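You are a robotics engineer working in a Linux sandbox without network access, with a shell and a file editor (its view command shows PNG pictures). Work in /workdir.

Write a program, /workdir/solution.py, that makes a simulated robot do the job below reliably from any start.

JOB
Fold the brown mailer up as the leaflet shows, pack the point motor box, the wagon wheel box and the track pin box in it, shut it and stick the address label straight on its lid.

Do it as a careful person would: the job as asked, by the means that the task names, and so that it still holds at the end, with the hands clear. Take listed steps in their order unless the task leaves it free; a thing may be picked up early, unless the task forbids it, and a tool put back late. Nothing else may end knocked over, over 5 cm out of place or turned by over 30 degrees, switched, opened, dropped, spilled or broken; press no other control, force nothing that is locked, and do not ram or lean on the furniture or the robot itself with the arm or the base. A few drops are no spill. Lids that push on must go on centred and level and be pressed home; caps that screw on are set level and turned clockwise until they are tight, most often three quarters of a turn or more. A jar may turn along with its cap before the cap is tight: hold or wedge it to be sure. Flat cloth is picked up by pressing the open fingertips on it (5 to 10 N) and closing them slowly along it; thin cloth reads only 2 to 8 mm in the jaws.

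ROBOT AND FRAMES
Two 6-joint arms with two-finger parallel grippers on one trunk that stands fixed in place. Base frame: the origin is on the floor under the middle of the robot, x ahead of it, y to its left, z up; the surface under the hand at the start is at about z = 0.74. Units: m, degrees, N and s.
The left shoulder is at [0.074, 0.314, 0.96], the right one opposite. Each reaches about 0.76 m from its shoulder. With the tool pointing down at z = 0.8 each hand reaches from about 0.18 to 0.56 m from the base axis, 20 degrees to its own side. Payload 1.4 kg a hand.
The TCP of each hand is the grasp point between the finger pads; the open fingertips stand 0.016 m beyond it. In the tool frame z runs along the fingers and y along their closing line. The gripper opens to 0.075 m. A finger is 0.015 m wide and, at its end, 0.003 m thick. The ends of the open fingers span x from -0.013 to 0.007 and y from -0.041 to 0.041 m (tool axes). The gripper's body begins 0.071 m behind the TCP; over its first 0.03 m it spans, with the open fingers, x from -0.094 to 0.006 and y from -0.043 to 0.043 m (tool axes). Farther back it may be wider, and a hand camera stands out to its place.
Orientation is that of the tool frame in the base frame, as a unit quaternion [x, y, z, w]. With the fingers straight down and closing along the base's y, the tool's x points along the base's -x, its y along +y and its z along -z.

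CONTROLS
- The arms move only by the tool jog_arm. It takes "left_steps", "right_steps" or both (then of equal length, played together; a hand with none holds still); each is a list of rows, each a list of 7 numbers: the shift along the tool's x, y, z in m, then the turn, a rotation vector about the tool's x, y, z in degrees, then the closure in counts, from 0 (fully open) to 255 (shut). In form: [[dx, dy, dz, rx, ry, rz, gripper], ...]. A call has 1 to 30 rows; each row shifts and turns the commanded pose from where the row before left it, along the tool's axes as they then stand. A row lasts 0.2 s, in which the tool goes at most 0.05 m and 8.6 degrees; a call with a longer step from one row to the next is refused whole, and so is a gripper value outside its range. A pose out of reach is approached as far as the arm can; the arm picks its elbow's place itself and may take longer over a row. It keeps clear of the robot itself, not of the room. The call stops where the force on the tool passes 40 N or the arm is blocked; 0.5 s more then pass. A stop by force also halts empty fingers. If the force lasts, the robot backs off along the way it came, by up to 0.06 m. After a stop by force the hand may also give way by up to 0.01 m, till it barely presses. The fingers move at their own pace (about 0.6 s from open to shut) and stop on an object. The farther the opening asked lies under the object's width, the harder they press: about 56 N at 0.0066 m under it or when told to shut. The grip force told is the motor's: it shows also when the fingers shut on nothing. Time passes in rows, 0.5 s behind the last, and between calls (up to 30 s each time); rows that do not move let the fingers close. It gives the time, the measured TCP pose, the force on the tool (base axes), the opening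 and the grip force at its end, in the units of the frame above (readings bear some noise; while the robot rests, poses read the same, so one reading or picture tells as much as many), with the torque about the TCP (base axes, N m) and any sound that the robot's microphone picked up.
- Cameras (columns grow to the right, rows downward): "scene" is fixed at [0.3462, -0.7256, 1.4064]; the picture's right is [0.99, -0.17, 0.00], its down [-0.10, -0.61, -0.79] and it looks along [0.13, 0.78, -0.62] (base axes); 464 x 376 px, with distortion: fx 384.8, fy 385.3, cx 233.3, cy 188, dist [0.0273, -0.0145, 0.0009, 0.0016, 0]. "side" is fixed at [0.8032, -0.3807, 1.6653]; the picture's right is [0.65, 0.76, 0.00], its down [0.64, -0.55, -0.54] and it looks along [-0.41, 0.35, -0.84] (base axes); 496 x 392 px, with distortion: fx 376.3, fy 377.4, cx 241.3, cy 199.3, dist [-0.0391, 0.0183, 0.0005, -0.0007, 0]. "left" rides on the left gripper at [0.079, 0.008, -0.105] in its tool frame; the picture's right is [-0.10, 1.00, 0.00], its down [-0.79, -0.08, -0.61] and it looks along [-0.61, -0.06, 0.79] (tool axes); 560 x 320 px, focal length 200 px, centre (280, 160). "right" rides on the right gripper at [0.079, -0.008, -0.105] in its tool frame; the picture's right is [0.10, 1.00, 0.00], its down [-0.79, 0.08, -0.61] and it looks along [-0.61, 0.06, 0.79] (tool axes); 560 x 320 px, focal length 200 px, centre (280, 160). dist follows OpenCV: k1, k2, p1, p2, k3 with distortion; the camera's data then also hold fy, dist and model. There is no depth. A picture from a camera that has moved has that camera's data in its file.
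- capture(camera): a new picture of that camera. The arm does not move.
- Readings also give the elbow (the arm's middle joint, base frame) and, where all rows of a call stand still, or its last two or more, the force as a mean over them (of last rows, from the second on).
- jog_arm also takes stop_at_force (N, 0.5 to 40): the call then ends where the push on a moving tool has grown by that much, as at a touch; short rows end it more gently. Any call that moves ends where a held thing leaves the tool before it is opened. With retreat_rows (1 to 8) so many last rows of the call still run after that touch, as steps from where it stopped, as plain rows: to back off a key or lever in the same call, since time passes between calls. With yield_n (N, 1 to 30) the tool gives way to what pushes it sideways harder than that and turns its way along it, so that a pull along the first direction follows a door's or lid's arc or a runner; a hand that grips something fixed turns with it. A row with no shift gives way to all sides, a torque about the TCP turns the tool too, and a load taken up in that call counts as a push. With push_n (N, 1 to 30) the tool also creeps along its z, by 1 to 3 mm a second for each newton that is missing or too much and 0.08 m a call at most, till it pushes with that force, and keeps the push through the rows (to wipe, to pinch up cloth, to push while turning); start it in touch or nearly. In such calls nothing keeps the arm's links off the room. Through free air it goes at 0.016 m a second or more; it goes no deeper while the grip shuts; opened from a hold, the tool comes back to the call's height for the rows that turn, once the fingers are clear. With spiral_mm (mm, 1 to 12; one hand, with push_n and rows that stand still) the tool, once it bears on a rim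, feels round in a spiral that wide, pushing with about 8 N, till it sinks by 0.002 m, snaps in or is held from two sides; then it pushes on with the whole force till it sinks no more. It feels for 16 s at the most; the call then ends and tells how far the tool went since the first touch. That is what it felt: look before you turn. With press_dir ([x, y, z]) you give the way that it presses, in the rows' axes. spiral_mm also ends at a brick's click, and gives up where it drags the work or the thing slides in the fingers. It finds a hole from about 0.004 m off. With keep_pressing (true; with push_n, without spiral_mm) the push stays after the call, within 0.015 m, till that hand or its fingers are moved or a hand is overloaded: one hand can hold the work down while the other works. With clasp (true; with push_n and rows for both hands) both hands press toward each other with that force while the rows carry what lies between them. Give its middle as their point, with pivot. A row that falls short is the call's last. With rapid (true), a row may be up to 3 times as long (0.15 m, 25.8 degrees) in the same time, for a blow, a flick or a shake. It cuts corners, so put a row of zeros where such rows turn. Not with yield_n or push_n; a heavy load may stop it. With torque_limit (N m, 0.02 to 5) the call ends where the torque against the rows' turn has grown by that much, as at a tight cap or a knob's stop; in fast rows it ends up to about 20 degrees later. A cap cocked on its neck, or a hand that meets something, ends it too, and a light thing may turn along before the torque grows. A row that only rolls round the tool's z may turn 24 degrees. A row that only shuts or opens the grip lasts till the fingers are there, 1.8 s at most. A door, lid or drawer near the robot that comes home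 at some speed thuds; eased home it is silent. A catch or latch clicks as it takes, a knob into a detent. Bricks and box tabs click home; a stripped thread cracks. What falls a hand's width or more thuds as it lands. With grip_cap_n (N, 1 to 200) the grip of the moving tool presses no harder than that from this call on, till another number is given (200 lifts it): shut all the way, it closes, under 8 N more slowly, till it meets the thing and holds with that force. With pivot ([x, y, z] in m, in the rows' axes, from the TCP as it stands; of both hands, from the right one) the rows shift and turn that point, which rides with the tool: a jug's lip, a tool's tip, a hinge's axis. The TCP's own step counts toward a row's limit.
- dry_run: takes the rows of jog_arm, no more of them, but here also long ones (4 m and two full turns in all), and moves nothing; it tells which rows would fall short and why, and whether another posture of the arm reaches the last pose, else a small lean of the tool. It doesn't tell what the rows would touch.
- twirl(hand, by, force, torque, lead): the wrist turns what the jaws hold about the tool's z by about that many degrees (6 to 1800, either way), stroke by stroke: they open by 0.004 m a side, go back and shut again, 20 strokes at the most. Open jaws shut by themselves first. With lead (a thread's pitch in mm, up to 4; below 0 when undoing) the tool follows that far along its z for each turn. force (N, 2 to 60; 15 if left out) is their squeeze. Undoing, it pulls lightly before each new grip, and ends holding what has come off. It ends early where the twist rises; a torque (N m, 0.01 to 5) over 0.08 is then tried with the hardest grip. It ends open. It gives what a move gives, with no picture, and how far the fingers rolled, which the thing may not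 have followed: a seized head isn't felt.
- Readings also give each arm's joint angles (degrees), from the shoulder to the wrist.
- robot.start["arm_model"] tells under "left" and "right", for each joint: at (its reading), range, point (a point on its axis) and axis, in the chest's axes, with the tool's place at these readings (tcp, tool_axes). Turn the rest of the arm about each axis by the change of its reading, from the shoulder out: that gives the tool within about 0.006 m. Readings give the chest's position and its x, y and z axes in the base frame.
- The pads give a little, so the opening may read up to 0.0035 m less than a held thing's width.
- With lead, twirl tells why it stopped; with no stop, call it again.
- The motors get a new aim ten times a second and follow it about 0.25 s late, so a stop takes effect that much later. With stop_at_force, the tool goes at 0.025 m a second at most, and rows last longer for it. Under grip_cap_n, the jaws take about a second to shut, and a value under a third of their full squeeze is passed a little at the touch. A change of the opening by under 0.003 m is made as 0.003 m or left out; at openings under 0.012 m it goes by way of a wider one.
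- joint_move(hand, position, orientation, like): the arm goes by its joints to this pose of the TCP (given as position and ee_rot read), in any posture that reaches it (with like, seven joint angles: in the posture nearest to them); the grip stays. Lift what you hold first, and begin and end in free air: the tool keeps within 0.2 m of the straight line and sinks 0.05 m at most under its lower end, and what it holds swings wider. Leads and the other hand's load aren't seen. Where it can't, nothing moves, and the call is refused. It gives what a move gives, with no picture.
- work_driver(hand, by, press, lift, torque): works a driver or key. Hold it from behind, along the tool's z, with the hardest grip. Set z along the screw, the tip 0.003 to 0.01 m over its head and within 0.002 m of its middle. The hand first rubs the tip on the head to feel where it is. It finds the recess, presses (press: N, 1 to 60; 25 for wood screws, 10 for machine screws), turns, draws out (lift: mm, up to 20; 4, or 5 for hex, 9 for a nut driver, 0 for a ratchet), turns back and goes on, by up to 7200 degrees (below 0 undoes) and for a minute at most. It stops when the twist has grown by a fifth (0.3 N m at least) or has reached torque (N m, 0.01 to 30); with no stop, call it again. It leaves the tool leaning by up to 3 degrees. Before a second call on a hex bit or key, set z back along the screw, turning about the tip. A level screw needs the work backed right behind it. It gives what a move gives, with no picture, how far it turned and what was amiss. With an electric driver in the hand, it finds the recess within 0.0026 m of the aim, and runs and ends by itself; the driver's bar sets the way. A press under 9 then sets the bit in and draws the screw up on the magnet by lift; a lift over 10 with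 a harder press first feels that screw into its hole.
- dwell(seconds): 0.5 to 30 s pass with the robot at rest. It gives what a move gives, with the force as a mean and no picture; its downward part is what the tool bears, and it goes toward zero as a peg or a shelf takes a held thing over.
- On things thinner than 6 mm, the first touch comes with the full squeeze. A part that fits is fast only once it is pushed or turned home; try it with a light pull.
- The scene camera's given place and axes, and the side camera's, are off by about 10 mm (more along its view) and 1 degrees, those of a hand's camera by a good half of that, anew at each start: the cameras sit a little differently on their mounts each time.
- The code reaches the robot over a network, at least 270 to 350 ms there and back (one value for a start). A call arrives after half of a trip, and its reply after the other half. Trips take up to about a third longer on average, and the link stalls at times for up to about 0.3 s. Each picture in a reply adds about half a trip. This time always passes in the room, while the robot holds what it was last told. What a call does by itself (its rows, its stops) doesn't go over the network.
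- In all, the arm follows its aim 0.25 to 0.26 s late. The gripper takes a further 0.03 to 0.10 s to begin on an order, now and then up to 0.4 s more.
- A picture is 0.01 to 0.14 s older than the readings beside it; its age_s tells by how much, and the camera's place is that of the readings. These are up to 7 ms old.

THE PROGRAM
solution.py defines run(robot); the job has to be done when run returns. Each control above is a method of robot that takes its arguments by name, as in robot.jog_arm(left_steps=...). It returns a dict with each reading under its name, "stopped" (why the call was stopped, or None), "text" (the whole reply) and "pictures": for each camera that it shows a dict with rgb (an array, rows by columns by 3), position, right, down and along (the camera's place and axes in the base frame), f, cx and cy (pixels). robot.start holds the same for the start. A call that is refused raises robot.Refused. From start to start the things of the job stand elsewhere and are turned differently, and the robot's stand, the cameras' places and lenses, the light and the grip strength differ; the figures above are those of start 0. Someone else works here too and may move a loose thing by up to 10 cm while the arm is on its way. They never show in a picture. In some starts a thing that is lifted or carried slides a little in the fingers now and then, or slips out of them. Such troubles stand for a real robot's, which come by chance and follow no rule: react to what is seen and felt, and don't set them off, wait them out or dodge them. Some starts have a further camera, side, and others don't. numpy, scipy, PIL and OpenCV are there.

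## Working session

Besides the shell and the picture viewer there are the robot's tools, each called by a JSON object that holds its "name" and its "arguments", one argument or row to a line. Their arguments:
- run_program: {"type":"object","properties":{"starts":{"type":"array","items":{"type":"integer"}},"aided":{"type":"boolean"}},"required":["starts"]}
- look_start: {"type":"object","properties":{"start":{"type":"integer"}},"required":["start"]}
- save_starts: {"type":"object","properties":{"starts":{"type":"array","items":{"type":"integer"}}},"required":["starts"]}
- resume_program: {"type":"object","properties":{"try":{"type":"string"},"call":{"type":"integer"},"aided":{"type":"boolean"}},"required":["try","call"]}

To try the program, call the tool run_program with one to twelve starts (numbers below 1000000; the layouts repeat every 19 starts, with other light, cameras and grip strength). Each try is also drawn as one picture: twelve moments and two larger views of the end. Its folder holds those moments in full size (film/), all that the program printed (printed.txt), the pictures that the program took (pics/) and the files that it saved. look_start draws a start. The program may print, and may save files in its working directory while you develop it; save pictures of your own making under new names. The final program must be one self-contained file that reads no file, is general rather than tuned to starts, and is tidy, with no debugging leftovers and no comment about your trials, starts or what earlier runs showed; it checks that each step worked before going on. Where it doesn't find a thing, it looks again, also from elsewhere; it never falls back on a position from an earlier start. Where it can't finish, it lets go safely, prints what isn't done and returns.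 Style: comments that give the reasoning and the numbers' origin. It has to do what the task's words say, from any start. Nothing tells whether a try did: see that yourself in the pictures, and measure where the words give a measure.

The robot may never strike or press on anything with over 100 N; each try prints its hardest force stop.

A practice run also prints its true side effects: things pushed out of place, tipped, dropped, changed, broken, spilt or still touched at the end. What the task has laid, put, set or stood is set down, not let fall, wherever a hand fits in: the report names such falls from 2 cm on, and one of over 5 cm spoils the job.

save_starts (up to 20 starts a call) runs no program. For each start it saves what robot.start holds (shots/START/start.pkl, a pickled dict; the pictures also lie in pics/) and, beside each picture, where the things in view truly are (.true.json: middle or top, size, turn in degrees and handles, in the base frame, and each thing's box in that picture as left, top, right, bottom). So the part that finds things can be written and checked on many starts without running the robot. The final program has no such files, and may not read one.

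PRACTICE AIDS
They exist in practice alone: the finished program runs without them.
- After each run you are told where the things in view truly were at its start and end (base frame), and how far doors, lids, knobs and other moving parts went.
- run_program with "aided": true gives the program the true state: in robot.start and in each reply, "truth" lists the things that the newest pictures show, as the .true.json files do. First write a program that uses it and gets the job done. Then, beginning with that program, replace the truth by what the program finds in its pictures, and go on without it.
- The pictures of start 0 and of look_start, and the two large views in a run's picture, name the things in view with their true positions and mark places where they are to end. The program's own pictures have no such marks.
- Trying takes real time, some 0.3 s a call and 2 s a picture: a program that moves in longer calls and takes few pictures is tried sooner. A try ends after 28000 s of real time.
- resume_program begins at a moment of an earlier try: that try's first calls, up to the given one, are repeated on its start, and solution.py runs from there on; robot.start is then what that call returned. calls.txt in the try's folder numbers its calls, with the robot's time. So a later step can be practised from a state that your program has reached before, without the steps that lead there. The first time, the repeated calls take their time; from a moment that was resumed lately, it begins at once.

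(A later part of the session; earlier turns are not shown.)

```bash
cd /workdir && cat src/a_geom.py src/b_arm.py
```

```text
from functools import cache

import cv2
import numpy as np
from scipy.spatial import ConvexHull
from scipy.spatial.transform import Rotation

# Lengths are in mm and angles in degrees unless a name says otherwise; poses are 4 x 4 matrices.
TABLE = 740.0                       # height of the table top, from the task
HANDS = ("left", "right")
SIDE = {"left": 1, "right": -1}     # sign of y on each hand's own side
UP = np.array([0.0, 0.0, 1.0])


class Trouble(Exception):
    """A step did not work and cannot be put right."""


# ---------------------------------------------------------------- poses

def unit(v):
    v = np.asarray(v, float)
    return v / np.maximum(np.linalg.norm(v, axis=-1, keepdims=True), 1e-12)


def turn(vector):
    """Rotation matrix of a rotation vector in degrees."""
    return cv2.Rodrigues(np.radians(np.asarray(vector, float)))[0]


def turn_of(R):
    """Rotation vector, in degrees, of a rotation matrix."""
    return Rotation.from_matrix(R[:3, :3]).as_rotvec(degrees=True)


def pose(p=(0, 0, 0), R=np.eye(3)):
    T = np.eye(4)
    T[:3, :3], T[:3, 3] = R, p
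    return T


def shift(x):
    """Pose of three shifts and a rotation vector."""
    return pose(x[:3], turn(x[3:6]))


def about(point, axis, angle):
    R = turn(np.multiply(axis, angle))
    return pose(point - R @ point, R)


def inverse(T):
    return pose(-T[:3, :3].T @ T[:3, 3], T[:3, :3].T)


def carry(T, points):
    return np.asarray(points, float) @ T[:3, :3].T + T[:3, 3]


def gap(A, B):
    """Shift and turn (outer axes) that lead from pose A to pose B."""
    return np.r_[B[:3, 3] - A[:3, 3], turn_of(B[:3, :3] @ A[:3, :3].T)]


def between(A, B, t):
    d = gap(A, B) * t
    return pose(A[:3, 3] + d[:3], turn(d[3:]) @ A[:3, :3])


def level(x, y, yaw, z=TABLE):
    return pose((x, y, z), turn((0, 0, yaw)))


def yaw_of(T):
    return np.degrees(np.arctan2(T[1, 0], T[0, 0]))


def wrap(angle, period=360.0):
    return (angle + period / 2) % period - period / 2


def sind(a):
    return np.sin(np.radians(a))


def cosd(a):
    return np.cos(np.radians(a))


def slopes(f, x, step=0.02):
    """Value and Jacobian of f at x, by forward differences."""
    y = f(x)
    return y, np.stack([(f(x + step * e) - y) / step for e in np.eye(len(x))], -1)


# ---------------------------------------------------------------- solids

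def block(x, y, z):
    return np.array([(a, b, c) for a in x for b in y for c in z], float)


class Solid:
    """Convex pieces, kept as their faces' planes and as points along their edges."""

    def __init__(self, pieces, spacing=7.0):
        self.pieces, planes, points = pieces, [], []
        for piece in pieces:
            hull = ConvexHull(piece)
            planes.append(np.unique(hull.equations.round(4), axis=0))
            for face, plane, others in zip(hull.simplices, hull.equations, hull.neighbors):
                for k in range(3):
                    a, b = face[k - 1], face[k - 2]
                    if plane[:3] @ hull.equations[others[k], :3] < 0.99:
                        a, b = piece[min(a, b)], piece[max(a, b)]
                        points.append(np.linspace(a, b, 2 + int(np.linalg.norm(b - a) / spacing)))
        self.planes, self.firsts = np.vstack(planes), np.cumsum([0] + [len(p) for p in planes[:-1]])
        self.points = np.unique(np.vstack(points).round(1), axis=0)
        self.middle = (self.points.min(0) + self.points.max(0)) / 2
        self.radius = np.linalg.norm(self.points - self.middle, axis=1).max()

    def distance(self, points):
        """A lower bound on each point's distance, exact in front of a face; below zero inside."""
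        return np.maximum.reduceat(self.planes[:, :3] @ points.T + self.planes[:, 3:], self.firsts).min(0)


def clearance(a, A, b, B):
    """Room between the solids a and b at the poses A and B."""
    T = inverse(B) @ A
    far = np.linalg.norm(carry(T, a.middle) - b.middle) - a.radius - b.radius
    if far > 25:
        return far
    return min(b.distance(carry(T, a.points)).min(), a.distance(carry(inverse(T), b.points)).min())


# ---------------------------------------------------------------- cameras

class View:
    """One picture with its lens and the camera's pose (x right, y down, z along)."""

    def __init__(self, picture):
        self.rgb = np.asarray(picture["rgb"], np.uint8)
        axes = np.array([picture["right"], picture["down"], picture["along"]], float).T
        self.told = pose(np.multiply(picture["position"], 1000), Rotation.from_matrix(axes).as_matrix())
        self.pose = self.told
        self.f = np.array([picture["f"], picture.get("fy", picture["f"])], float)
        self.centre = np.array([picture["cx"], picture["cy"]], float)
        self.dist = np.asarray(picture.get("dist", np.zeros(5)), float)
        self.smooth = cv2.GaussianBlur(self.rgb.astype(np.float32), (0, 0), 0.7)
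        self.hidden = np.zeros(self.rgb.shape[:2], np.uint8)   # pixels that the robot covers
        self.hand = None

    def pixels(self, points, camera=None):
        q = carry(inverse(self.pose if camera is None else camera), points)
        n = q[..., :2] / np.maximum(q[..., 2:], 1.0)
        if self.dist.any():
            k1, k2, p1, p2, k3 = self.dist[:5]
            x, y = n[..., 0], n[..., 1]
            r2 = np.minimum(x * x + y * y, 1.5)    # the polynomial folds back far outside the picture
            k = 1 + r2 * (k1 + r2 * (k2 + r2 * k3))
            n = np.stack([x * k + 2 * p1 * x * y + p2 * (r2 + 2 * x * x),
                          y * k + p1 * (r2 + 2 * y * y) + 2 * p2 * x * y], -1)
        return n * self.f + self.centre

    def depth(self, points):
        return (np.asarray(points, float) - self.pose[:3, 3]) @ self.pose[:3, 2]

    def on_plane(self, pixels, z):
        K = np.array([[self.f[0], 0, self.centre[0]], [0, self.f[1], self.centre[1]], [0, 0, 1]])
        n = cv2.undistortPoints(np.asarray(pixels, float).reshape(-1, 1, 2), K, self.dist).reshape(-1, 2)
        rays = np.c_[n, np.ones(len(n))] @ self.pose[:3, :3].T
        return self.pose[:3, 3] + rays * ((z - self.pose[2, 3]) / np.minimum(rays[:, 2:], -1e-3))

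    def sample(self, uv, image=None):
        uv = np.clip(uv, -1e4, 1e4).astype(np.float32)
        flat = uv.reshape(-1, uv.shape[-2], 2)
        image = self.smooth if image is None else image
        out = cv2.remap(image, flat[..., 0], flat[..., 1], cv2.INTER_LINEAR, borderMode=cv2.BORDER_REPLICATE)
        return out.reshape(uv.shape[:-1] + image.shape[2:])

    def shows(self, uv, margin=2):
        """Which of these pixels lie in the picture and are not covered by the robot."""
        h, w = self.hidden.shape
        inside = (uv[..., 0] > margin) & (uv[..., 0] < w - 1 - margin)
        inside &= (uv[..., 1] > margin) & (uv[..., 1] < h - 1 - margin)
        ij = np.clip(np.round(uv), 0, [w - 1, h - 1]).astype(int)
        return inside & (self.hidden[ij[..., 1], ij[..., 0]] == 0)


# ---------------------------------------------------------------- the arms

JOINTS = [0, 1, 3, 4, 5, 6]         # the third of the seven readings is no joint
TIP = np.array([3.0, 0.0, 16.0])    # middle of the shut fingertips' end, in the tool frame
OPEN = 75.0

# A finger as its own camera sees it (x, thickness, z): tip, kink and shoulder on the straight
# edge that faces the camera, then two points of the sloping edge behind.
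FINGER = np.array([[7.7, 1.6, 10.6], [7.7, 6.3, -15.5], [7.6, 23.9, -57.5], [-1.7, -1.1, 13.6], [-36.8, 0.4, -26.1]])

# What the readings leave out, six numbers each: joint offsets, sag per N m of weight, shift and
# turn of the arm's foot, shift and turn of the camera's mount. The spreads follow the task's text.
ERROR_SPREAD = np.array([1.5, 1.5, 1.5, 1.5, 1.5, 1.5, 0.01, 0.1, 0.2, 1.0, 1.0, 1.0,
                         4, 4, 4, 1, 1, 1, 5, 5, 5, 0.5, 0.5, 0.5])


# Degrees that each joint lags its command per N m of load, as the force readings give it.
GIVE = np.array([0.2, 0.14, 0.15, 2.4, 2.7, 3.5])


def hand_parts(opening):
    """The hand as convex pieces in the tool frame: fingers, body, motor, camera stalk, camera."""
    parts = []
    for s in (1, -1):
        end = [(8, 0, 16), (-2, 0, 16), (8, 2, 16), (-2, 2, 16)]
        kink = [(8, 0, -13), (-27, 0, -13), (8, 6.5, -13), (-27, 4, -13)]
        root = [(8, 0, -56), (-66, 0, -56), (8, 24, -56), (-66, 20, -56)]
        foot = [(8, 0, -72), (-92, 0, -72), (8, 25, -72), (-92, 25, -72)]
        for a, b in ((end, kink), (kink, root), (root, foot)):
            parts.append((np.array(a + b, float) + (0, opening / 2, 0)) * (1, s, 1))
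    ring = [(-44 + 30 * cosd(a), 30 * sind(a), z) for a in range(0, 360, 45) for z in (-101, -200)]
    return parts + [block((-94, 8), (-45, 45), (-101, -66)), np.array(ring),
                    block((-20, 85), (-6, 6), (-122, -108)), block((70, 102), (-20, 20), (-130, -98))]


@cache
def hand_solids(opening):
    """Fingers and the rest of the hand; openings come in whole mm."""
    parts = hand_parts(opening)
    return Solid(parts[:6]), Solid(parts[6:], 12)


class Arm:
    """One arm: its kinematics as read, and the errors that turn a reading into the true pose."""

    def __init__(self, name, start):
        self.name, self.side = name, SIDE[name]
        model, chest = start["arm_model"][name], np.array(start["chest position"]) * 1000
        self.axes = unit(np.array(model["axis"])[JOINTS])
        self.points = np.array(model["point"])[JOINTS] * 1000 + chest
        self.at = np.array(model["at"], float)[JOINTS]
        self.limits = np.array(model["range"], float)[JOINTS]
        tool_axes = Rotation.from_matrix(np.array(model["tool_axes"]).T).as_matrix()
        self.tool = pose(np.array(model["tcp"]) * 1000 + chest, tool_axes)
        self.lens = inverse(self.tool) @ View(start["pictures"][name]).told
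        self.errors = np.zeros(24)
        self.take(start)
        self.command, self.aim_q = self.read, self.q
        self.grip = self.opening

    def take(self, reply):
        """Note the readings of a reply."""
        n = self.name
        self.q = np.array(reply[n + "_joint angles"], float)[JOINTS]
        self.read = pose(np.array(reply[n + "_position"]) * 1000, self.chain(self.q)[0][:3, :3])
        self.force = np.array(reply.get(n + "_mean force", reply[n + "_ft_force"]), float)
        self.opening = reply[n + "_gripper_width"] * 1000

    def chain(self, q):
        """Tool pose, joint axes and points on them at the joint angles q."""
        T, axes, points = np.eye(4), [], []
        for axis, point, angle in zip(self.axes, self.points, q - self.at):
            axes.append(T[:3, :3] @ axis)
            points.append(carry(T, point))
            T = T @ about(point, axis, angle)
        return T @ self.tool, np.array(axes), np.array(points)

    def weight(self, q):
        """Torque of the links' weight on each joint, with rough masses for an arm of this size."""
        T, axes, at = self.chain(q)
        middles = np.array([at[0], (at[1] + at[2]) / 2, (at[2] + at[3]) / 2, at[4], at[5], carry(T, (-35, 0, -110))])
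        newtons = np.triu(np.tile([0, 14.0, 10.0, 4.5, 4.0, 7.0], (6, 1)))
        levers = (newtons @ middles - newtons.sum(1)[:, None] * at) / 1000
        return (np.cross(levers, -UP) * axes).sum(1)

    def true(self, q, errors=None, weight=None):
        e = self.errors if errors is None else errors
        weight = self.weight(q) if weight is None else weight
        foot = pose(self.points[0]) @ shift(e[12:18]) @ pose(-self.points[0])
        return foot @ self.chain(q + e[:6] + e[6:12] * weight)[0]

    def mount(self, errors=None):
        e = self.errors if errors is None else errors
        return pose(self.lens[:3, 3] + e[18:21], turn(e[21:24]) @ self.lens[:3, :3])

    def now(self):
        """True tool pose; the position reading is finer than the joint readings, so it is kept."""
        T = self.true(self.q)
        T[:3, 3] += self.read[:3, 3] - self.chain(self.q)[0][:3, 3]
        return T

    def solve(self, target, q):
        """Joint readings that bring the tool truly to the target, and what is then still amiss (mm)."""
        q, scale = np.array(q, float), np.r_[1, 1, 1, 3, 3, 3]   # a degree counts like 3 mm
        for _ in range(40):
            miss = gap(self.true(q), target) * scale
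            if miss @ miss < 0.003:
                break
            T, axes, at = self.chain(q)
            J = np.r_[np.cross(axes, T[:3, 3] - at).T * np.pi / 180, 3 * axes.T]
            free = np.ones(6, bool)
            for _ in range(2):      # a joint at its end drops out, the others make up for it
                step = np.linalg.solve((J * free).T @ (J * free) + 0.003 * np.eye(6), (J * free).T @ miss)
                free &= (q + step > self.low() - 1e-6) | (q > self.low() + 0.01)
                free &= (q + step < self.high() + 1e-6) | (q < self.high() - 0.01)
            before, q = q, np.clip(q + step * min(1, 25 / max(abs(step).max(), 1e-9)), self.low(), self.high())
            if abs(q - before).max() < 0.003:
                break
        return q, np.linalg.norm(miss)

    def low(self):
        return np.maximum(self.limits[:, 0] + 1.5, [-180, -90, 22, -90, 0, -180])   # the elbow is straight at 14

    def high(self):
        return self.limits[:, 1] - 1.5

    def reach(self, target):
        """Like solve, from a seed that faces the target."""
        way = target[:2, 3] - self.points[0, :2]
        first = -self.side * np.degrees(np.arctan2(way[1], way[0]))
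        return min((self.solve(target, [first, 40, 70, 55, 90, roll]) for roll in (-60, 60)), key=lambda r: r[1])

    def pressing(self, target, force, on=TIP):
        """The command under which the tool stands at the target and presses there with this force (N)."""
        q = self.solve(target, self.aim_q)[0]
        T, axes, at = self.chain(q)
        torque = np.cross(axes, (carry(T, on) - at) / 1000) @ force
        return target @ inverse(T) @ self.chain(q + GIVE * torque)[0]

    def links(self, q):
        """The links from the shoulder to the wrist as a string of balls: their middles and radii."""
        T, _, at = self.chain(q)
        ends = [*at[1:5], carry(T, (-44, 0, -167))]
        return (np.vstack([np.linspace(a, b, n) for a, b, n in zip(ends, ends[1:], (8, 9, 3, 3))]),
                np.repeat([45, 52, 42, 40], (8, 9, 3, 3)))

    def shape(self, q=None, opening=None):
        """The whole arm as convex pieces in the base frame."""
        q = self.q if q is None else q
        T, _, at = self.chain(q)
        true = self.true(q)
        parts = [carry(true, p) for p in hand_parts(self.opening if opening is None else opening)]
        ball = np.r_[np.eye(3), -np.eye(3), block((-.58, .58), (-.58, .58), (-.58, .58))]
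        wrist = carry(T, (-44, 0, -167))
        for a, b, radius in ((at[0], at[1], 55), (at[1], at[2], 50), (at[2], at[3], 62), (at[3], at[4], 48), (at[4], wrist, 48)):
            parts.append(np.r_[a + radius * ball, b + radius * ball] + true[:3, 3] - T[:3, 3])
        return parts


def tool(point, lean=(0, 0), facing=0.0, on=TIP):
    """Tool pose with its point `on` at `point`.

    The fingers hang down with the camera behind them, are turned by `facing` about the vertical,
    and then leant so that they point toward the level vector `lean` by as many degrees as it is long.
    """
    R = turn((lean[1], -lean[0], 0)) @ turn((0, 0, facing)) @ np.diag([-1.0, 1.0, -1.0])
    return pose(np.asarray(point, float) - R @ np.asarray(on, float), R)


class Rig:
    """Moves the hands through true poses and takes pictures."""

    def __init__(self, robot):
        self.robot = robot
        self.arms = {h: Arm(h, robot.start) for h in HANDS}
        self.fixed = {c: np.zeros(6) for c in ("scene", "side") if c in robot.start["pictures"]}
        self.reply = robot.start

    def note(self, reply):
        self.reply = reply
        for arm in self.arms.values():
            arm.take(reply)
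        return reply

    def look(self, camera):
        view = View(self.robot.capture(camera=camera)["pictures"][camera])
        view.name = camera
        if camera in self.arms:
            arm = self.arms[camera]
            view.hand, view.q, view.opening = camera, arm.q, arm.opening
            view.pose = arm.now() @ arm.mount()
        else:
            view.pose = view.told @ shift(self.fixed[camera])
        for arm in self.arms.values():
            for part in arm.shape()[:8 if arm.name == camera else None]:
                cover(view, part)
        view.hidden = cv2.dilate(view.hidden, np.ones((7, 7), np.uint8))
        return view

    def play(self, paths, **options):
        """Run paths of (joint readings, opening), one entry a row; returns why it stopped, if it did."""
        count = max(len(p) for p in paths.values())
        for first in range(0, count, 30):
            rows, ends = {}, {}
            for hand, path in paths.items():
                arm, rows[hand + "_steps"] = self.arms[hand], []
                at = arm.command
                for i in range(first, min(first + 30, count)):
                    q, opening = path[min(i, len(path) - 1)]
                    to = arm.chain(q)[0]
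                    step = inverse(at) @ to
                    counts = round(255 * (1 - np.clip(opening / OPEN, 0, 1)))
                    rows[hand + "_steps"].append([*map(float, step[:3, 3] / 1000), *map(float, turn_of(step)), int(counts)])
                    at = to
                ends[hand] = at, q, opening
            reply = self.note(self.robot.jog_arm(**rows, **options))
            stopped = reply["stopped"] or next((k for k in reply if "out of reach" in k), None)
            for hand, end in ends.items():
                arm = self.arms[hand]
                arm.command, arm.aim_q, arm.grip = (arm.read, arm.q, end[2]) if stopped else end
            if stopped:
                return stopped
        return None

    def plan(self, hand, keys, speed=120.0, spin=36.0, on=TIP, slack=6.0):
        """Rows that lead the point `on` in straight lines through the keys: poses or (pose, opening)."""
        arm = self.arms[hand]
        q, opening, at = arm.aim_q, arm.grip, arm.true(arm.aim_q) @ pose(on)
        path = []
        for key in keys:
            target, wanted = key if isinstance(key, tuple) else (key, opening)
            target = target @ pose(on)
            d = gap(at, target)
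            count = int(np.ceil(max(np.linalg.norm(d[:3]) / min(speed, 200), np.linalg.norm(d[3:]) / spin, 0.01) * 5 - 0.01))
            for i in range(1, count + 1):
                q, miss = arm.solve(between(at, target, i / count) @ pose(-on), q)
                path.append((q, opening + (wanted - opening) * i / count))
            if miss > slack:
                raise Trouble(f"the {hand} hand cannot reach {np.round(target[:3, 3])}, by {miss:.0f} mm")
            at, opening = target, wanted
        return self.thin(arm, path)

    @staticmethod
    def thin(arm, path):
        """Split rows that exceed the allowed 50 mm or 8.6 degrees, or swing a joint by over 12 degrees."""
        out, at, q0 = [], arm.command, arm.aim_q
        for q, opening in path:
            to = arm.chain(q)[0]
            d = gap(at, to)
            count = int(np.ceil(max(np.linalg.norm(d[:3]) / 44, np.linalg.norm(d[3:]) / 7.8, abs(q - q0).max() / 12, 0.1)))
            out += [(q0 + (q - q0) * i / count, opening) for i in range(1, count + 1)]
            at, q0 = to, q
        return out

    def go(self, hand, *keys, speed=120.0, on=TIP, slack=6.0, **options):
        return self.play({hand: self.plan(hand, keys, speed, on=on, slack=slack)}, **options)

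    def swing(self, hand, target, opening=None):
        """Go through free air by even joint motion, which meets no joint's end on the way."""
        arm = self.arms[hand]
        q, miss = arm.reach(target)
        if miss > 25:
            raise Trouble(f"the {hand} hand cannot reach {np.round(target[:3, 3])}, by {miss:.0f} mm")
        steps = [(arm.aim_q + (q - arm.aim_q) * t, arm.grip if opening is None else opening) for t in (0.5, 1.0)]
        return self.play({hand: self.thin(arm, steps)})

    def settle(self, hand, within=0.8, tries=3):
        """In free air, take out what the joints' friction has left between command and reading."""
        arm = self.arms[hand]
        wanted, q = arm.chain(arm.aim_q)[0], arm.aim_q
        for _ in range(tries):
            miss = gap(arm.read @ pose(TIP), wanted @ pose(TIP))
            if np.linalg.norm(miss[:3]) < within and np.linalg.norm(miss[3:]) < 1:
                break
            arm.command, arm.aim_q = arm.read, arm.q
            self.play({hand: self.thin(arm, [(q, arm.grip)])})

    def grasp(self, hand, opening, **options):
        arm = self.arms[hand]
        return self.play({hand: [(arm.aim_q, opening)]}, **options)


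def cover(view, part):
    """Mark the pixels that a convex piece covers; what lies behind the lens is cut off first."""
    depth = view.depth(part) - 5
    ahead, behind = part[depth > 0], part[depth <= 0]
    if len(ahead):
        t = (depth[depth > 0][:, None] / (depth[depth > 0][:, None] - depth[depth <= 0][None]))[..., None]
        cut = (ahead[:, None] + t * (behind[None] - ahead[:, None])).reshape(-1, 3)
        uv = np.clip(view.pixels(np.r_[ahead, cut]), -2e4, 2e4)
        cv2.fillConvexPoly(view.hidden, cv2.convexHull(np.round(uv).astype(np.int32)), 1)
```

```bash
cd /workdir && cat src/c_mailer.py src/d_see.py
```

```text
# ---------------------------------------------------------------- the mailer

# The mailer's frame lies on the table under the middle of its floor: x runs from the front wall
# to the lid, y to the left. The blank's measures are taken from pictures of it lying flat.
CARD = 3.0
HALF_X, HALF_Y = 56.5, 93.3         # the floor, crease to crease
WALL = 73.2                         # height of a wall, crease to crease
EAR_Y, LID_Y, LID = 90.0, 82.0, 110.0
STRIP, INNER = 6.8, 71.0            # the top and the inner leaf of a side wall


def mirrored(half):
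    return half + [(x, -y) for x, y in half[::-1]]


def blank():
    """Panels as name: (parent, point on the crease, crease axis, convex outline), parents first."""
    mid, back, top = CARD / 2, HALF_X + WALL, HALF_Y + WALL
    panels = {"floor": (None, None, None, mirrored([(-HALF_X, HALF_Y), (HALF_X, HALF_Y)])),
              "front": ("floor", (-HALF_X, 0, mid), (0, 1, 0), mirrored([(-129.1, EAR_Y), (-HALF_X, EAR_Y)])),
              "back": ("floor", (HALF_X, 0, mid), (0, -1, 0), mirrored([(HALF_X, EAR_Y), (back, EAR_Y)])),
              "lid": ("back", (back, 0, mid), (0, -1, 0), mirrored([(back, LID_Y), (back + LID, LID_Y)])),
              "tuck": ("lid", (back + LID, 0, mid), (0, -1, 0),
                       mirrored([(back + LID, 77.4), (290, 77.4), (302.6, 72.3), (307.9, 59.5)]))}
    ear = [(60.5, EAR_Y), (60.5, 142.1), (111.5, 142.1), (126.3, 118), (127.3, EAR_Y)]
    wing = [(133, LID_Y), (138, 100), (151, 121.5), (165, 134.5), (181, 146), (211, 146), (234, LID_Y)]
    for hand, s in SIDE.items():
        for name, parent, y, outline in (
                ("front ear", "front", EAR_Y, [(-x, y) for x, y in ear]),
                ("back ear", "back", EAR_Y, ear),
                ("outer", "floor", HALF_Y, [(-58, HALF_Y), (-58, top), (58, top), (58, HALF_Y)]),
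                ("top", hand + " outer", top, [(-53, top), (-53, top + STRIP), (53, top + STRIP), (53, top)]),
                ("inner", hand + " top", top + STRIP, [(-52.7, top + STRIP), (-51.8, top + STRIP + INNER),
                                                       (51.8, top + STRIP + INNER), (52.7, top + STRIP)]),
                ("wing", "lid", LID_Y, wing)):
            panels[f"{hand} {name}"] = (parent, (0, s * y, mid), (s, 0, 0), [(a, s * b) for a, b in outline])
    # Outlines run anticlockwise, so that an edge's outward normal lies to its right.
    return {n: (p, None if c is None else np.array(c, float), a,
                cv2.convexHull(np.array(o, np.float32))[:, 0].astype(float)) for n, (p, c, a, o) in panels.items()}


PANELS = blank()
CREASES = [n for n in PANELS if n != "floor"]
SLABS = {n: Solid([np.array([(*p, z) for p in panel[3] for z in (0, CARD)])]) for n, panel in PANELS.items()}


def unfold(angles):
    """Pose of every panel in the mailer's frame, from a dict of crease angles (flat where none is given)."""
    poses = {}
    for name, (parent, point, axis, _) in PANELS.items():
        poses[name] = np.eye(4) if parent is None else poses[parent] @ about(point, axis, angles.get(name, 0.0))
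    return poses


# ---------------------------------------------------------------- seeing the mailer

def rim_points(spacing=5.0):
    """Points along every panel's outline: panel number, flat position, outward normal."""
    rows = []
    for k, (_, _, _, outline) in enumerate(PANELS.values()):
        for a, b in zip(outline, np.roll(outline, -1, 0)):
            length = np.linalg.norm(b - a) - 4      # corners are left out: they blur
            count, along = int(np.ceil(length / spacing)), unit(b - a)
            rows += [(k, *(a + along * (2 + (i + 0.5) * length / count)), 0, along[1], -along[0], 0)
                     for i in range(count if length > 4 else 0)]
    rows = np.array(rows)
    rows = rows[(rows[:, 1] > -128) | (abs(rows[:, 2]) > 13)]   # the front wall's thumb notch
    return rows[:, 0].astype(int), rows[:, 1:4], rows[:, 4:7]


RIM_PANEL, RIM_AT, RIM_OUT = rim_points()


def hangs_on(panel, crease):
    return panel == crease or panel is not None and hangs_on(PANELS[panel][0], crease)


MOVED_BY = np.array([[hangs_on(p, c) for c in CREASES] for p in PANELS], float)


class Mailer:
    """Where the mailer is and how far each crease is folded."""

    def __init__(self, frame, angles=None):
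        self.frame, self.angles = frame, {**dict.fromkeys(CREASES, 0.0), **(angles or {})}

    def copy(self):
        return Mailer(self.frame.copy(), self.angles)

    def panels(self):
        return np.array([self.frame @ T for T in unfold(self.angles).values()])

    def hits(self, eye, points):
        """How far along each ray from the eye through a point it meets each panel: 1 at the point, inf never."""
        out = np.full((len(points), len(PANELS)), np.inf)
        for k, (T, (_, _, _, outline)) in enumerate(zip(self.panels(), PANELS.values())):
            e, p = carry(inverse(T), eye), carry(inverse(T), points)
            sides = unit(np.roll(outline, -1, 0) - outline) @ [[0, -1], [1, 0]]
            for z in (0.3, CARD - 0.3):
                t = (z - e[2]) / np.where(abs(p[:, 2] - e[2]) < 1e-9, 1e-9, p[:, 2] - e[2])
                spot = e[:2] + t[:, None] * (p - e)[:, :2]
                inside = (spot @ sides.T - (outline * sides).sum(1)).max(1) < 0.3
                out[:, k] = np.minimum(out[:, k], np.where(inside & (t > 0), t, np.inf))
        return out

    def outline_in(self, view):
        """The rim points in sight: index, place, pixel, outward direction in the picture, and if card lies behind."""
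        T = self.panels()[RIM_PANEL]
        R, eye = T[:, :3, :3], view.pose[:3, 3]
        low = np.einsum("nij,nj->ni", R, RIM_AT) + T[:, :3, 3]
        out, up = np.einsum("nij,nj->ni", R, RIM_OUT), R[:, :, 2]
        # Of a cut edge's two lines the outline is the far one where the cut faces the camera.
        above, facing = ((eye - low) * up).sum(1) > CARD / 2, ((eye - low) * out).sum(1) > 0
        X = low + up * CARD * (above != facing)[:, None]
        uv = view.pixels(X)
        along = view.pixels(X + np.cross(up, out)) - uv
        normal = unit(along) @ [[0, -1], [1, 0]]
        outward = ((view.pixels(X + out) - uv) * normal).sum(1)
        normal *= np.sign(outward)[:, None]
        scale = view.depth(X) / view.f[0]       # mm a pixel
        ok = (view.depth(X) > 25) & view.shows(uv) & (np.linalg.norm(along, axis=1) * scale > 0.25)
        index = np.flatnonzero(ok)
        X, uv, normal, scale = X[ok], uv[ok], normal[ok], scale[ok]
        side = (normal @ view.pose[:3, :2].T) * scale[:, None]
        distance = np.linalg.norm(X - eye, axis=1)
        inner, outer = self.hits(eye, X - 0.5 * side), self.hits(eye, X + 3.5 * side)
        inner[np.arange(len(X)), RIM_PANEL[index]] = np.inf
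        clear = (1 - inner.min(1)) * distance < 5
        beyond = (outer.min(1) - 1) * distance
        return index[clear], X[clear], uv[clear], normal[clear], beyond[clear]


def peaks(score):
    """Place of each row's highest value, to a fraction of a sample, and that value."""
    k = np.clip(score.argmax(1), 1, score.shape[1] - 2)
    a, b, c = (score[np.arange(len(k)), k + i] for i in (-1, 0, 1))
    return k + np.clip(0.5 * (a - c) / np.minimum(a - 2 * b + c, -1e-6), -1, 1), b


def card_edges(view, mailer, reach):
    """Look along the normals of the expected outline for the step from brown card to anything greyer."""
    index, X, uv, normal, beyond = mailer.outline_in(view)
    keep = np.isinf(beyond)
    index, X, uv, normal = index[keep], X[keep], uv[keep], normal[keep]
    if not len(index):
        return index, X, uv, normal, 0
    steps = np.arange(-reach - 3, reach + 3.01, 0.5)
    line = uv[:, None] + normal[:, None] * steps[:, None]
    rgb, shown = view.sample(line), view.shows(line)
    redness = rgb[..., 0] - rgb[..., 2]
    tint = redness / (rgb.sum(-1) + 10)
    # Card is about 0.2 redder than the grey table by this measure, whatever the light's cast.
    usable = (tint[:, :-12] - tint[:, 12:] > 0.07) & shown[:, :-12] & shown[:, 12:]
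    at, strength = peaks((redness[:, 4:-8] - redness[:, 8:-4]) * usable)
    offset = -reach + 0.5 * at
    ok = (strength > 4) & (abs(offset) < reach - 0.3)
    return index[ok], X[ok], uv[ok] + normal[ok] * offset[ok, None], normal[ok], len(ok)


def fit_mailer(views, mailer, loose, creases=None, shake=(0.8, 0.25), reaches=(12, 7, 4, 2.5, 2.5)):
    """Move the model until its outline lies on the card's edges in the views.

    loose: spreads of the frame's six freedoms; creases: spread of each angle that may change;
    shake: how far each camera may be off (mm, degrees). Returns the model with its support noted.
    """
    creases = creases or {}
    columns = [CREASES.index(c) for c in creases]
    spread = np.r_[loose, list(creases.values()), np.tile(np.repeat(shake, 3), len(views))] + 1e-6
    x, first, told = np.zeros(len(spread)), 6 + len(columns), [v.pose for v in views]

    def place():
        frame = pose(mailer.frame[:3, 3] + x[:3], turn(x[3:6]) @ mailer.frame[:3, :3])
        for i, (view, T) in enumerate(zip(views, told)):
            d = x[first + 6 * i:first + 6 * i + 6]
            view.pose = pose(T[:3, 3] + d[:3], turn(d[3:]) @ T[:3, :3])
        return Mailer(frame, {**mailer.angles, **{c: mailer.angles[c] + a for c, a in zip(creases, x[6:])}})

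    for reach in reaches:
        model = place()
        found = [card_edges(v, model, reach) for v in views]
        panels = model.panels()
        local = [np.einsum("nij,nj->ni", np.linalg.inv(panels)[RIM_PANEL[f[0]]], np.c_[f[1], np.ones(len(f[1]))]) for f in found]
        for _ in range(3):
            model = place()
            panels = model.panels()
            rows, misses = [], []
            for i, (view, (index, _, seen, normal, _)) in enumerate(zip(views, found)):
                X = np.einsum("nij,nj->ni", panels[RIM_PANEL[index]], local[i])[:, :3]
                uv = view.pixels(X)
                pull = np.stack([((view.pixels(X + e) - uv) * normal).sum(1) for e in np.eye(3)], -1)
                J = np.zeros((len(X), len(x)))
                J[:, :3], J[:, 3:6] = pull, np.radians(np.cross(X - model.frame[:3, 3], pull))
                for j, k in enumerate(columns):
                    _, point, axis, _ = PANELS[CREASES[k]]
                    lever = np.cross(X - carry(panels[k + 1], point), pull) @ (panels[k + 1][:3, :3] @ axis)
                    J[:, 6 + j] = np.radians(lever) * MOVED_BY[RIM_PANEL[index], k]
                J[:, first + 6 * i:first + 6 * i + 6] = -np.c_[pull, np.radians(np.cross(X - view.pose[:3, 3], pull))]
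                rows.append(J)
                misses.append(((seen - uv) * normal).sum(1))
            J, miss = np.vstack(rows), np.concatenate(misses)
            width = reach / 4       # neighbouring points err alike, hence the generous 2.5 below
            weight = 1 / (1 + (miss / width) ** 2) / (2.5 * width) ** 2
            H = J.T @ (J * weight[:, None]) + np.diag(spread ** -2)
            x += np.linalg.solve(H, J.T @ (weight * miss) - x / spread ** 2)
    model = place()
    model.cameras = [v.pose for v in views]
    for view, T in zip(views, told):
        view.pose = T
    model.information = H
    model.doubt = dict(zip(("x", "y", "z", "roll", "pitch", "yaw", *creases), np.sqrt(np.diag(np.linalg.inv(H)))))
    model.met = int((abs(miss) < 1).sum())
    model.share = model.met / max(sum(f[4] for f in found), 1)
    return model


# ---------------------------------------------------------------- calibration

def finger_edges(opening):
    """Points on the fingers' outline, its direction there, and the way out in the picture."""
    rows = []
    for s in (-1, 1):
        lines = [(0, 1, 8, 1), (1, 2, 12, 1)] + ([(3, 4, 8, -1)] if opening > 55 else [])
        for a, b, count, way in lines:
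            for t in np.linspace(0.1, 0.85, count):
                point = FINGER[a] + (FINGER[b] - FINGER[a]) * t + (0, opening / 2, 0)
                rows.append((*point * (1, s, 1), *unit(FINGER[b] - FINGER[a]) * (1, s, 1), way * s, 0))
        rows += [(*(FINGER[0] * (1, 0.6, 1) + (0, opening / 2, 0)) * (1, s, 1), 0, 1, 0, 0, -1)] * 2
    return np.split(np.array(rows), (3, 6), axis=1)


def finger_offset(arm, views):
    """How far the camera sits off its told place on the hand, from where it sees the dark fingers."""
    lines = []
    for view in views:
        X, along, way = finger_edges(view.opening)
        normal = unit(view.pixels(X + along, arm.lens) - view.pixels(X, arm.lens)) @ [[0, -1], [1, 0]]
        lines.append((view, X, normal * np.sign((normal * way).sum(1))[:, None]))

    def contrast(view, uv, normal):
        return view.sample(uv + 0.75 * normal)[..., 0] - view.sample(uv - 0.75 * normal)[..., 0]

    grid = np.stack(np.meshgrid(*[np.arange(-16.5, 17, 1.5)] * 3), -1).reshape(-1, 3)
    score = sum(np.tanh(contrast(v, v.pixels(X - grid[:, None], arm.lens), n) / 20).sum(1) for v, X, n in lines[:3])
    offset = grid[score.argmax()]
    for reach in (3, 2, 1.5):
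        steps, rows, misses = np.arange(-reach, reach + 0.01, 0.25), [], []
        for view, X, normal in lines:
            uv, J = slopes(lambda d: view.pixels(X - d, arm.lens), offset)
            at, strength = peaks(contrast(view, uv[:, None] + normal[:, None] * steps[:, None], normal[:, None]))
            rows.append(np.einsum("ni,nij->nj", normal, J)[strength > 15])
            misses.append((0.25 * at - reach)[strength > 15])
        J, miss = np.vstack(rows), np.concatenate(misses)
        weight = 1 / (1 + (3 * miss / reach) ** 2)
        offset = offset + np.linalg.solve(J.T @ (J * weight[:, None]) + 0.01 * np.eye(3), J.T @ (weight * miss))
    return offset


def sight(view, mailer):
    """The camera's pose in the flat blank's frame and its covariance, or None where the fit is poor."""
    fit = fit_mailer([view], mailer, np.zeros(6), shake=(15, 3), reaches=(22, 14, 8, 4, 2.5, 2.5))
    if fit.met < 60 or fit.share < 0.6:
        return None
    return view, inverse(mailer.frame) @ fit.cameras[0], np.linalg.inv(fit.information[6:, 6:])


def calibrate(rig, sights, frame):
    """Fit the blank's place and the errors of arms and fixed cameras to all sightings of the blank."""
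    fingers = {h: finger_offset(a, [s[0] for s in sights if s[0].hand == h]) for h, a in rig.arms.items()}
    spread = np.r_[ERROR_SPREAD, ERROR_SPREAD, 50, 50, 10]
    expected = np.zeros(len(spread))
    for i, hand in enumerate(HANDS):
        expected[24 * i + 18:24 * i + 21], spread[24 * i + 18:24 * i + 21] = fingers[hand], 0.3
    mine = [s for s in sights if s[0].hand]
    weights = [rig.arms[s[0].hand].weight(s[0].q) for s in mine]
    play = np.diag(np.r_[0.8, 0.8, 0.5, 0.15, 0.15, 0.15] ** 2)     # backlash and the readings' rounding
    scales = [np.linalg.inv(np.linalg.cholesky(s[2] + play)) for s in mine]

    def misses(x):
        out = []
        for (view, seen, _), weight, scale in zip(mine, weights, scales):
            arm, e = rig.arms[view.hand], x[24 * HANDS.index(view.hand):][:24]
            out.append(scale @ gap(arm.true(view.q, e, weight) @ arm.mount(e), frame @ level(*x[48:], 0) @ seen))
        return np.array(out)

    x = expected.copy()
    for round_ in range(4):
        miss, J = slopes(misses, x)
        trust = np.repeat(1 / (1 + (miss ** 2).sum(1) / 20) if round_ else np.ones(len(miss)), 6)
        J = J.reshape(-1, len(x))
        x -= np.linalg.solve(J.T @ (J * trust[:, None]) + np.diag(spread ** -2),
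                             J.T @ (trust * miss.ravel()) + (x - expected) / spread ** 2)
    for i, hand in enumerate(HANDS):
        rig.arms[hand].errors = x[24 * i:24 * i + 24]
    frame = frame @ level(*x[48:], 0)
    for view, seen, _ in sights:
        if not view.hand:
            d = inverse(view.told) @ frame @ seen
            rig.fixed[view.name] = np.r_[d[:3, 3], turn_of(d)]
    return frame, np.sqrt((miss ** 2).mean(1))
```

```bash
cd /workdir && cat dev.py ops.py && cat runs/033_start0/solution.py
```

```text
"""dev helpers: loads src/*.py into one namespace, records calls, checkpoints"""
import glob, pickle, time, os, sys, traceback, types
lib=types.ModuleType('lib'); sys.modules['lib']=lib
for _f in sorted(glob.glob('/workdir/src/*.py')): exec(compile(open(_f).read(),_f,'exec'),lib.__dict__)
from lib import *
np.set_printoptions(precision=1,suppress=True,linewidth=170)
class Rec:
    def __init__(s,robot):
        s.r=robot; s.start=robot.start; s.Refused=robot.Refused; s.log=[('start',{},robot.start)]; s.f=open('log.txt','w'); s.n=0; s.T={}; s.snaps=[]
    def __getattr__(s,n):
        if n.startswith('__'): raise AttributeError(n)
        def f(**k):
            r=getattr(s.r,n)(**k); s.log.append((n,k,r)); s.n+=1
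            if n=='capture':
                for t in r.get('truth',[]): s.T[t['name'].replace('brown mailer ','')]=dict(t,n=s.n)
            if r.get('stopped'): s.p('   STOP',s.n,r['stopped'][:110])
            for key in r:
                if 'sound' in key or 'hear' in key or 'reach' in key: s.p('   NOTE',s.n,key[:30],r[key])
            return r
        return f
    def save(s): pickle.dump(s.log,open('log.pkl','wb'))
    def p(s,*a): print(*[round(float(x),1) if isinstance(x,(float,np.floating)) else x for x in a],file=s.f,flush=True)
    def truth(s,since=0):
        short=lambda n:''.join(w[0] for w in n.split()[:-1]).upper()+n.split()[-1]
        out=[f"{short(n)}={t['now']:.0f}" for n,t in s.T.items() if 'now' in t and t['n']>since and abs(t['now'])>0.9]
        m=s.T.get('brown mailer')
        if m and m['n']>since: out.append(f"M={[round(c*1000) for c in m['centre']]},{m['yaw']+90:.0f},t{m['tilt']}")
        return ' '.join(out)
    def snap(s,tag,cams=('scene','side'),keep=None):
        n=s.n
        for c in cams:
            im=s.capture(camera=c)['pictures'][c]
            if keep is None or c in keep: s.snaps.append((tag,c,im))
        s.p(f'[{s.n}]',tag,s.truth(n))
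    def check(s,tag,obj):
        rig=obj['rig']; rb=rig.robot; rig.robot=None
        pickle.dump((s.n,obj),open(f'ck_{tag}.pkl','wb')); rig.robot=rb; s.p('CHECK',tag,s.n)
    def resume(s,path):
        s.n,obj=pickle.load(open(path,'rb')); obj['rig'].robot=s; return obj
def sheet(snaps,centre,path,cols=4,size=300,span=400):
    tiles=[]
    for tag,c,im in snaps:
        v=View(im);rgb=(255*(v.rgb/255.)**0.75).astype(np.uint8)
        if c in('scene','side'):
            u=v.pixels(np.array([centre]))[0];r=span/2*v.f[0]/v.depth(centre);k=size/2/r
            t=cv2.warpAffine(rgb,np.array([[k,0,size/2-k*u[0]],[0,k,size/2-k*u[1]]]),(size,size),flags=cv2.INTER_CUBIC)
        else:
            t=cv2.resize(rgb[::-1,::-1][:,120:440],(size,size),interpolation=cv2.INTER_AREA)
        cv2.putText(t,tag,(3,14),0,0.5,(255,255,0),1);tiles.append(t)
    if not tiles: return
    while len(tiles)%cols: tiles.append(0*tiles[0])
    cv2.imwrite(path,np.vstack([np.hstack(tiles[i:i+cols]) for i in range(0,len(tiles),cols)])[...,::-1])
def runner(body,robot,centre=(390,-15,780),**k):
    b=Rec(robot)
    try: body(b)
    except Exception: b.p(traceback.format_exc())
    finally:
        b.save(); sheet(b.snaps,np.array(getattr(b,'__dict__').get('centre',centre),float),'sheet.png',**k)
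        os.system('cp log.txt /workdir/v/log.txt; cp sheet.png /workdir/v/sheet.png 2>/dev/null')
def start_cal(b):
    o=b.resume('/workdir/runs/005_start0/ck_cal.pkl')
    for a in o['rig'].arms.values(): a.errors[20]-=2
    return o
def stater(b,rig,F):
    def st(tag,h='left',on=TIP,cams=None,keep=()):
        a=rig.arms[h]; n=b.n
        for c in cams or (h,'side','scene'):
            im=b.capture(camera=c)['pictures'][c]
            if c in keep: b.snaps.append((tag,c,im))
        b.p(f'[{b.n}]',tag,carry(inverse(F)@a.now(),on),a.force,f'w{a.opening:.0f}',b.truth(n))
    return st
SHELF=Solid([block((-100,170),(-430,430),(850,880))],25)
def room(arm,q,op,M=None,other=None,things=()):
    """clearances by name; other=(arm,q,op)"""
    T=arm.true(q); fing,body=hand_solids(int(round(op))); c,r=arm.links(q); out={}
    out['table']=min(carry(T,body.points)[:,2].min(),(c[:,2]-r).min())-TABLE
    out['ftable']=carry(T,fing.points)[:,2].min()-TABLE
    sol=[('shelf',SHELF,np.eye(4))]+list(things)
    if M is not None: sol+=[(n,SLABS[n],P) for n,P in zip(PANELS,M.panels())]
    for n,s,P in sol:
        k=8 if n=='shelf' else 0
        out['f:'+n]=clearance(fing,T,s,P); out[n]=min(clearance(body,T,s,P),(s.distance(carry(inverse(P),c[k:]))-r[k:]).min())
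    if other:
        a2,q2,op2=other; T2=a2.true(q2); s2=hand_solids(int(round(op2))); c2,r2=a2.links(q2)
        out['other']=min(*[clearance(a,T,b,T2) for a in (fing,body) for b in s2],(np.linalg.norm(c[:,None]-c2,axis=2)-r[:,None]-r2).min(),
            *[(b.distance(carry(inverse(T2),c))-r).min() for b in s2],*[(b.distance(carry(inverse(T),c2))-r2).min() for b in (fing,body)])
    return out
def report(tag,arm,T,op,M=None,other=None,things=(),lim=12,q0=None):
    q,miss=arm.reach(T) if q0 is None else arm.solve(T,q0)
    r=room(arm,q,op,M,other,things)
    print(tag,f'miss {miss:.0f}' if miss>1 else '',np.round(q).astype(int),' '.join(f'{k}={v:.0f}' for k,v in sorted(r.items(),key=lambda x:x[1]) if v<lim))
    return q
def offline():
    class R: start=pickle.load(open('/workdir/shots/0/start.pkl','rb'))
    return Rig(R)
def fork(point,roll=0,pitch=0,facing=0,on=TIP):
    R=turn((0,0,facing))@turn((roll,0,0))@turn((0,-pitch,0))@np.diag([-1.,1,-1])
    return pose(np.asarray(point,float)-R@np.asarray(on,float),R)
from dev import *
class Ops:
    def __init__(s,b,o):
        s.b=b; s.o=o; s.rig=o['rig']; s.F=o.get('F',o['M'].frame); s.z0=1.2
    def st(s,tag,h,on=TIP,cams=None,keep=()):
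        stater(s.b,s.rig,s.F)(tag,h,on,cams or (h,),keep)
    def W(s,h,T,f,on=TIP,G=None): return s.rig.arms[h].pressing(T,(s.F if G is None else G)[:3,:3]@f,on)
    def park(s,h,w=None):
        a=s.rig.arms[h]; T=a.true(a.aim_q); s.rig.go(h,pose((0,0,max(0,900-T[2,3])))@T,slack=30); s.rig.swing(h,tool((320,380*SIDE[h],950)),w)
    def hold(s,h,x,y,f=(0,0,-28),lean=None,facing=0):
        k=SIDE[h]; T=lambda z:s.F@tool((x,y,z),lean or (12,-k*30),facing)
        s.rig.swing(h,T(130),0); s.rig.go(h,T(12)); s.rig.go(h,s.W(h,T(3),(0,0,-8)),s.W(h,T(3),f),speed=30)
    def lift(s,h,dz=110):
        a=s.rig.arms[h]; s.rig.go(h,a.now(),pose((0,0,dz))@a.now(),slack=30)
    def peel(s,h,G,k,r,top=40,f=10,w=50,pitch=0):
        """G: frame on the crease; the flap lies toward k*y"""
        rig=s.rig; ON=np.array([3,w/2*k,16.])
        P=lambda y,z,l=10: G@fork((0,k*y,z),-k*l,pitch,0,ON)
        W=lambda T,fy,fz: s.W(h,T,(0,k*fy,fz),ON,G)
        rig.swing(h,P(r+6,110),w); rig.go(h,P(r+6,10)); rig.settle(h)
        rig.go(h,W(P(r+6,1),0,-9),speed=20,on=ON)
        z0=carry(inverse(G)@rig.arms[h].now(),ON)[2]+0.1*rig.arms[h].force[2]
        rig.go(h,W(P(r,z0),-f,-9),speed=30,on=ON); s.st('in',h,ON)
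        A=lambda a,f=f,t=.6: W(P(r*cosd(a),z0+r*sind(a),10+a*.15),-f*cosd(a)-t*sind(a),-f*sind(a)+t*cosd(a))
        rig.go(h,A(0),A(3),speed=10,on=ON); rig.go(h,*[A(a) for a in np.linspace(10,top,4)],speed=25,on=ON); s.st('peel',h,ON)
        rig.go(h,A(top-12,3),P(r+15,r*sind(top-12)+5),speed=40,on=ON); s.st('  off',h,ON)
    def fold(s,h,G,k,r,top=170,w=50,wait=1,f=2,r1=None,pitch=(0,0)):
        rig=s.rig; ON=np.array([3,w/2*k,16.]); r1=r1 or r-12
        P=lambda y,z,l,p=pitch[0]: G@fork((0,k*y,z+s.z0),-k*l,p,0,ON)
        def B(a):
            u=np.interp(a,(0,30,60),(r-6,r-10,r1))
            return s.W(h,P(u*cosd(a)+1.5*sind(a),1.5+u*sind(a)-1.5*cosd(a),np.interp(a,(0,60,150),(30,25,0)),np.interp(a,(0,150),pitch)),(0,-k*sind(a)*f,cosd(a)*f),ON,G)
        rig.go(h,(P(r+10,15,28),w),P(r+8,1,28),P(r-6,1,28),on=ON,speed=60)
        rig.go(h,*[B(a) for a in np.linspace(20,top,11)],on=ON,speed=60); rig.note(s.b.dwell(seconds=wait)); s.st('fold',h,ON)
        rig.go(h,*[B(a) for a in np.linspace(top,.6*top-20,5)],on=ON,speed=80); T=rig.arms[h].true(rig.arms[h].aim_q)
        rig.go(h,pose((0,0,60))@T,slack=20); s.st('  off',h,ON)
    def sync(s):
        m=s.b.T['brown mailer']; F0=s.o['M'].frame
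        s.F=s.o['F']=level(F0[0,3]+m['centre'][0]*1000-381,F0[1,3]+m['centre'][1]*1000+15,yaw_of(F0)+m['yaw']+89); return s.F
import sys; sys.path.insert(0,'/workdir')
from ops import *
def body(b):
    o=b.resume('/workdir/runs/028_start0/ck_ears.pkl'); s=Ops(b,o); rig=s.rig; s.st('s','left',cams=('side',)); F=s.sync()
    s.hold('right',35,-25,(-6,0,-30),(5,38),55); G=F@level(-56.5,-24,-90,0); h='left'; k=-1; r=72.6; L=rig.arms[h]
    l,p,d,f,w=10,8,9,16,50
    ON=np.array([3,w/2*k,16.])
    P=lambda y,z: G@fork((0,k*y,z),-k*l,p,0,ON)
    W=lambda T,fy,fz: s.W(h,T,(0,k*fy,fz),ON,G)
    rig.swing(h,P(r+6,110),w)
    rig.go(h,(P(r+6,10),w),on=ON); rig.settle(h)
    rig.go(h,W(P(r+6,1),0,-d),speed=20,on=ON)
    z0=carry(inverse(G)@L.now(),ON)[2]+0.15*L.force[2]; b.p(l,p,d,f,w,'z0',z0)
    def pr(t):
        b.capture(camera=h); q=carry(inverse(G)@L.now(),ON); a=b.T['front wall']['now']; b.p('   ',t,q,L.force,'a',a,'slip',-q[1]*sind(-a)+(q[2]-z0)*cosd(a),'r',np.hypot(q[1],q[2]-z0),b.truth(b.n-1))
    rig.go(h,W(P(r,z0),-f,-d),speed=30,on=ON); pr('in')
    A=lambda a,f=f,t=1.5: W(P(r*cosd(a),z0+r*sind(a)),-f*cosd(a)-t*sind(a),-f*sind(a)+t*cosd(a))
    rig.go(h,A(0,t=0),A(3),speed=10,on=ON); pr(3)
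    for a in (10,17,24,30): rig.go(h,A(a),speed=20,on=ON); pr(a)
    rig.go(h,A(20),A(10,f=8,t=0),speed=25,on=ON); pr('back'); rig.go(h,P(r+8,14),on=ON,speed=40); pr('off')
    assert b.T['front wall']['now']>3
    s.lift(h,40); s.lift('right',20); F=s.sync(); T=lambda z:F@tool((35,-45,z),(5,38),40); rig.go('right',T(12),s.W('right',T(3),(-3,0,-30)),speed=40)
    s.fold(h,F@level(-56.5,35,-90,0),-1,72.6,top=155,f=5,r1=58,pitch=(10,25),w=30)
    s.st('front','left',cams=('left','side','scene'),keep=('side','left')); F=s.sync()
    b.check('front',o)
    aw=b.T['front wall']['now']; assert aw>60
    def ear(h,top=160):
        k=SIDE[h]; n=h+' front ear'
        def P(a,r=48,u=36):
            U=unfold({'front':aw,n:a})[n]
            return s.F@fork(carry(U,(-56.5-r,k*(90+u),-5)),0,0,0)
        a0=b.T[n]['now']
        rig.swing(h,pose((0,0,90))@P(a0-25),0); rig.go(h,P(a0-25)); s.st('behind',h,keep=(h,))
        for t in (45,90,top):
            rig.go(h,*[P(a) for a in np.linspace(a0,t,6)],speed=60); a0=t; s.st(f'ear{t}',h)
        rig.go(h,*[P(a) for a in np.linspace(top,60,5)],pose((0,0,70))@P(60)); s.st('off',h,keep=(h,))
    ear('left'); s.lift('right'); s.park('left'); s.park('right')
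    s.hold('left',25,45,(-2,0,-25),(5,-38),-40); ear('right'); s.lift('left'); s.park('right'); s.park('left')
    s.st('end','left',cams=('side','scene'),keep=('side','scene')); s.sync()
    b.check('ears',o)
def run(robot): runner(body,robot,size=250)
```

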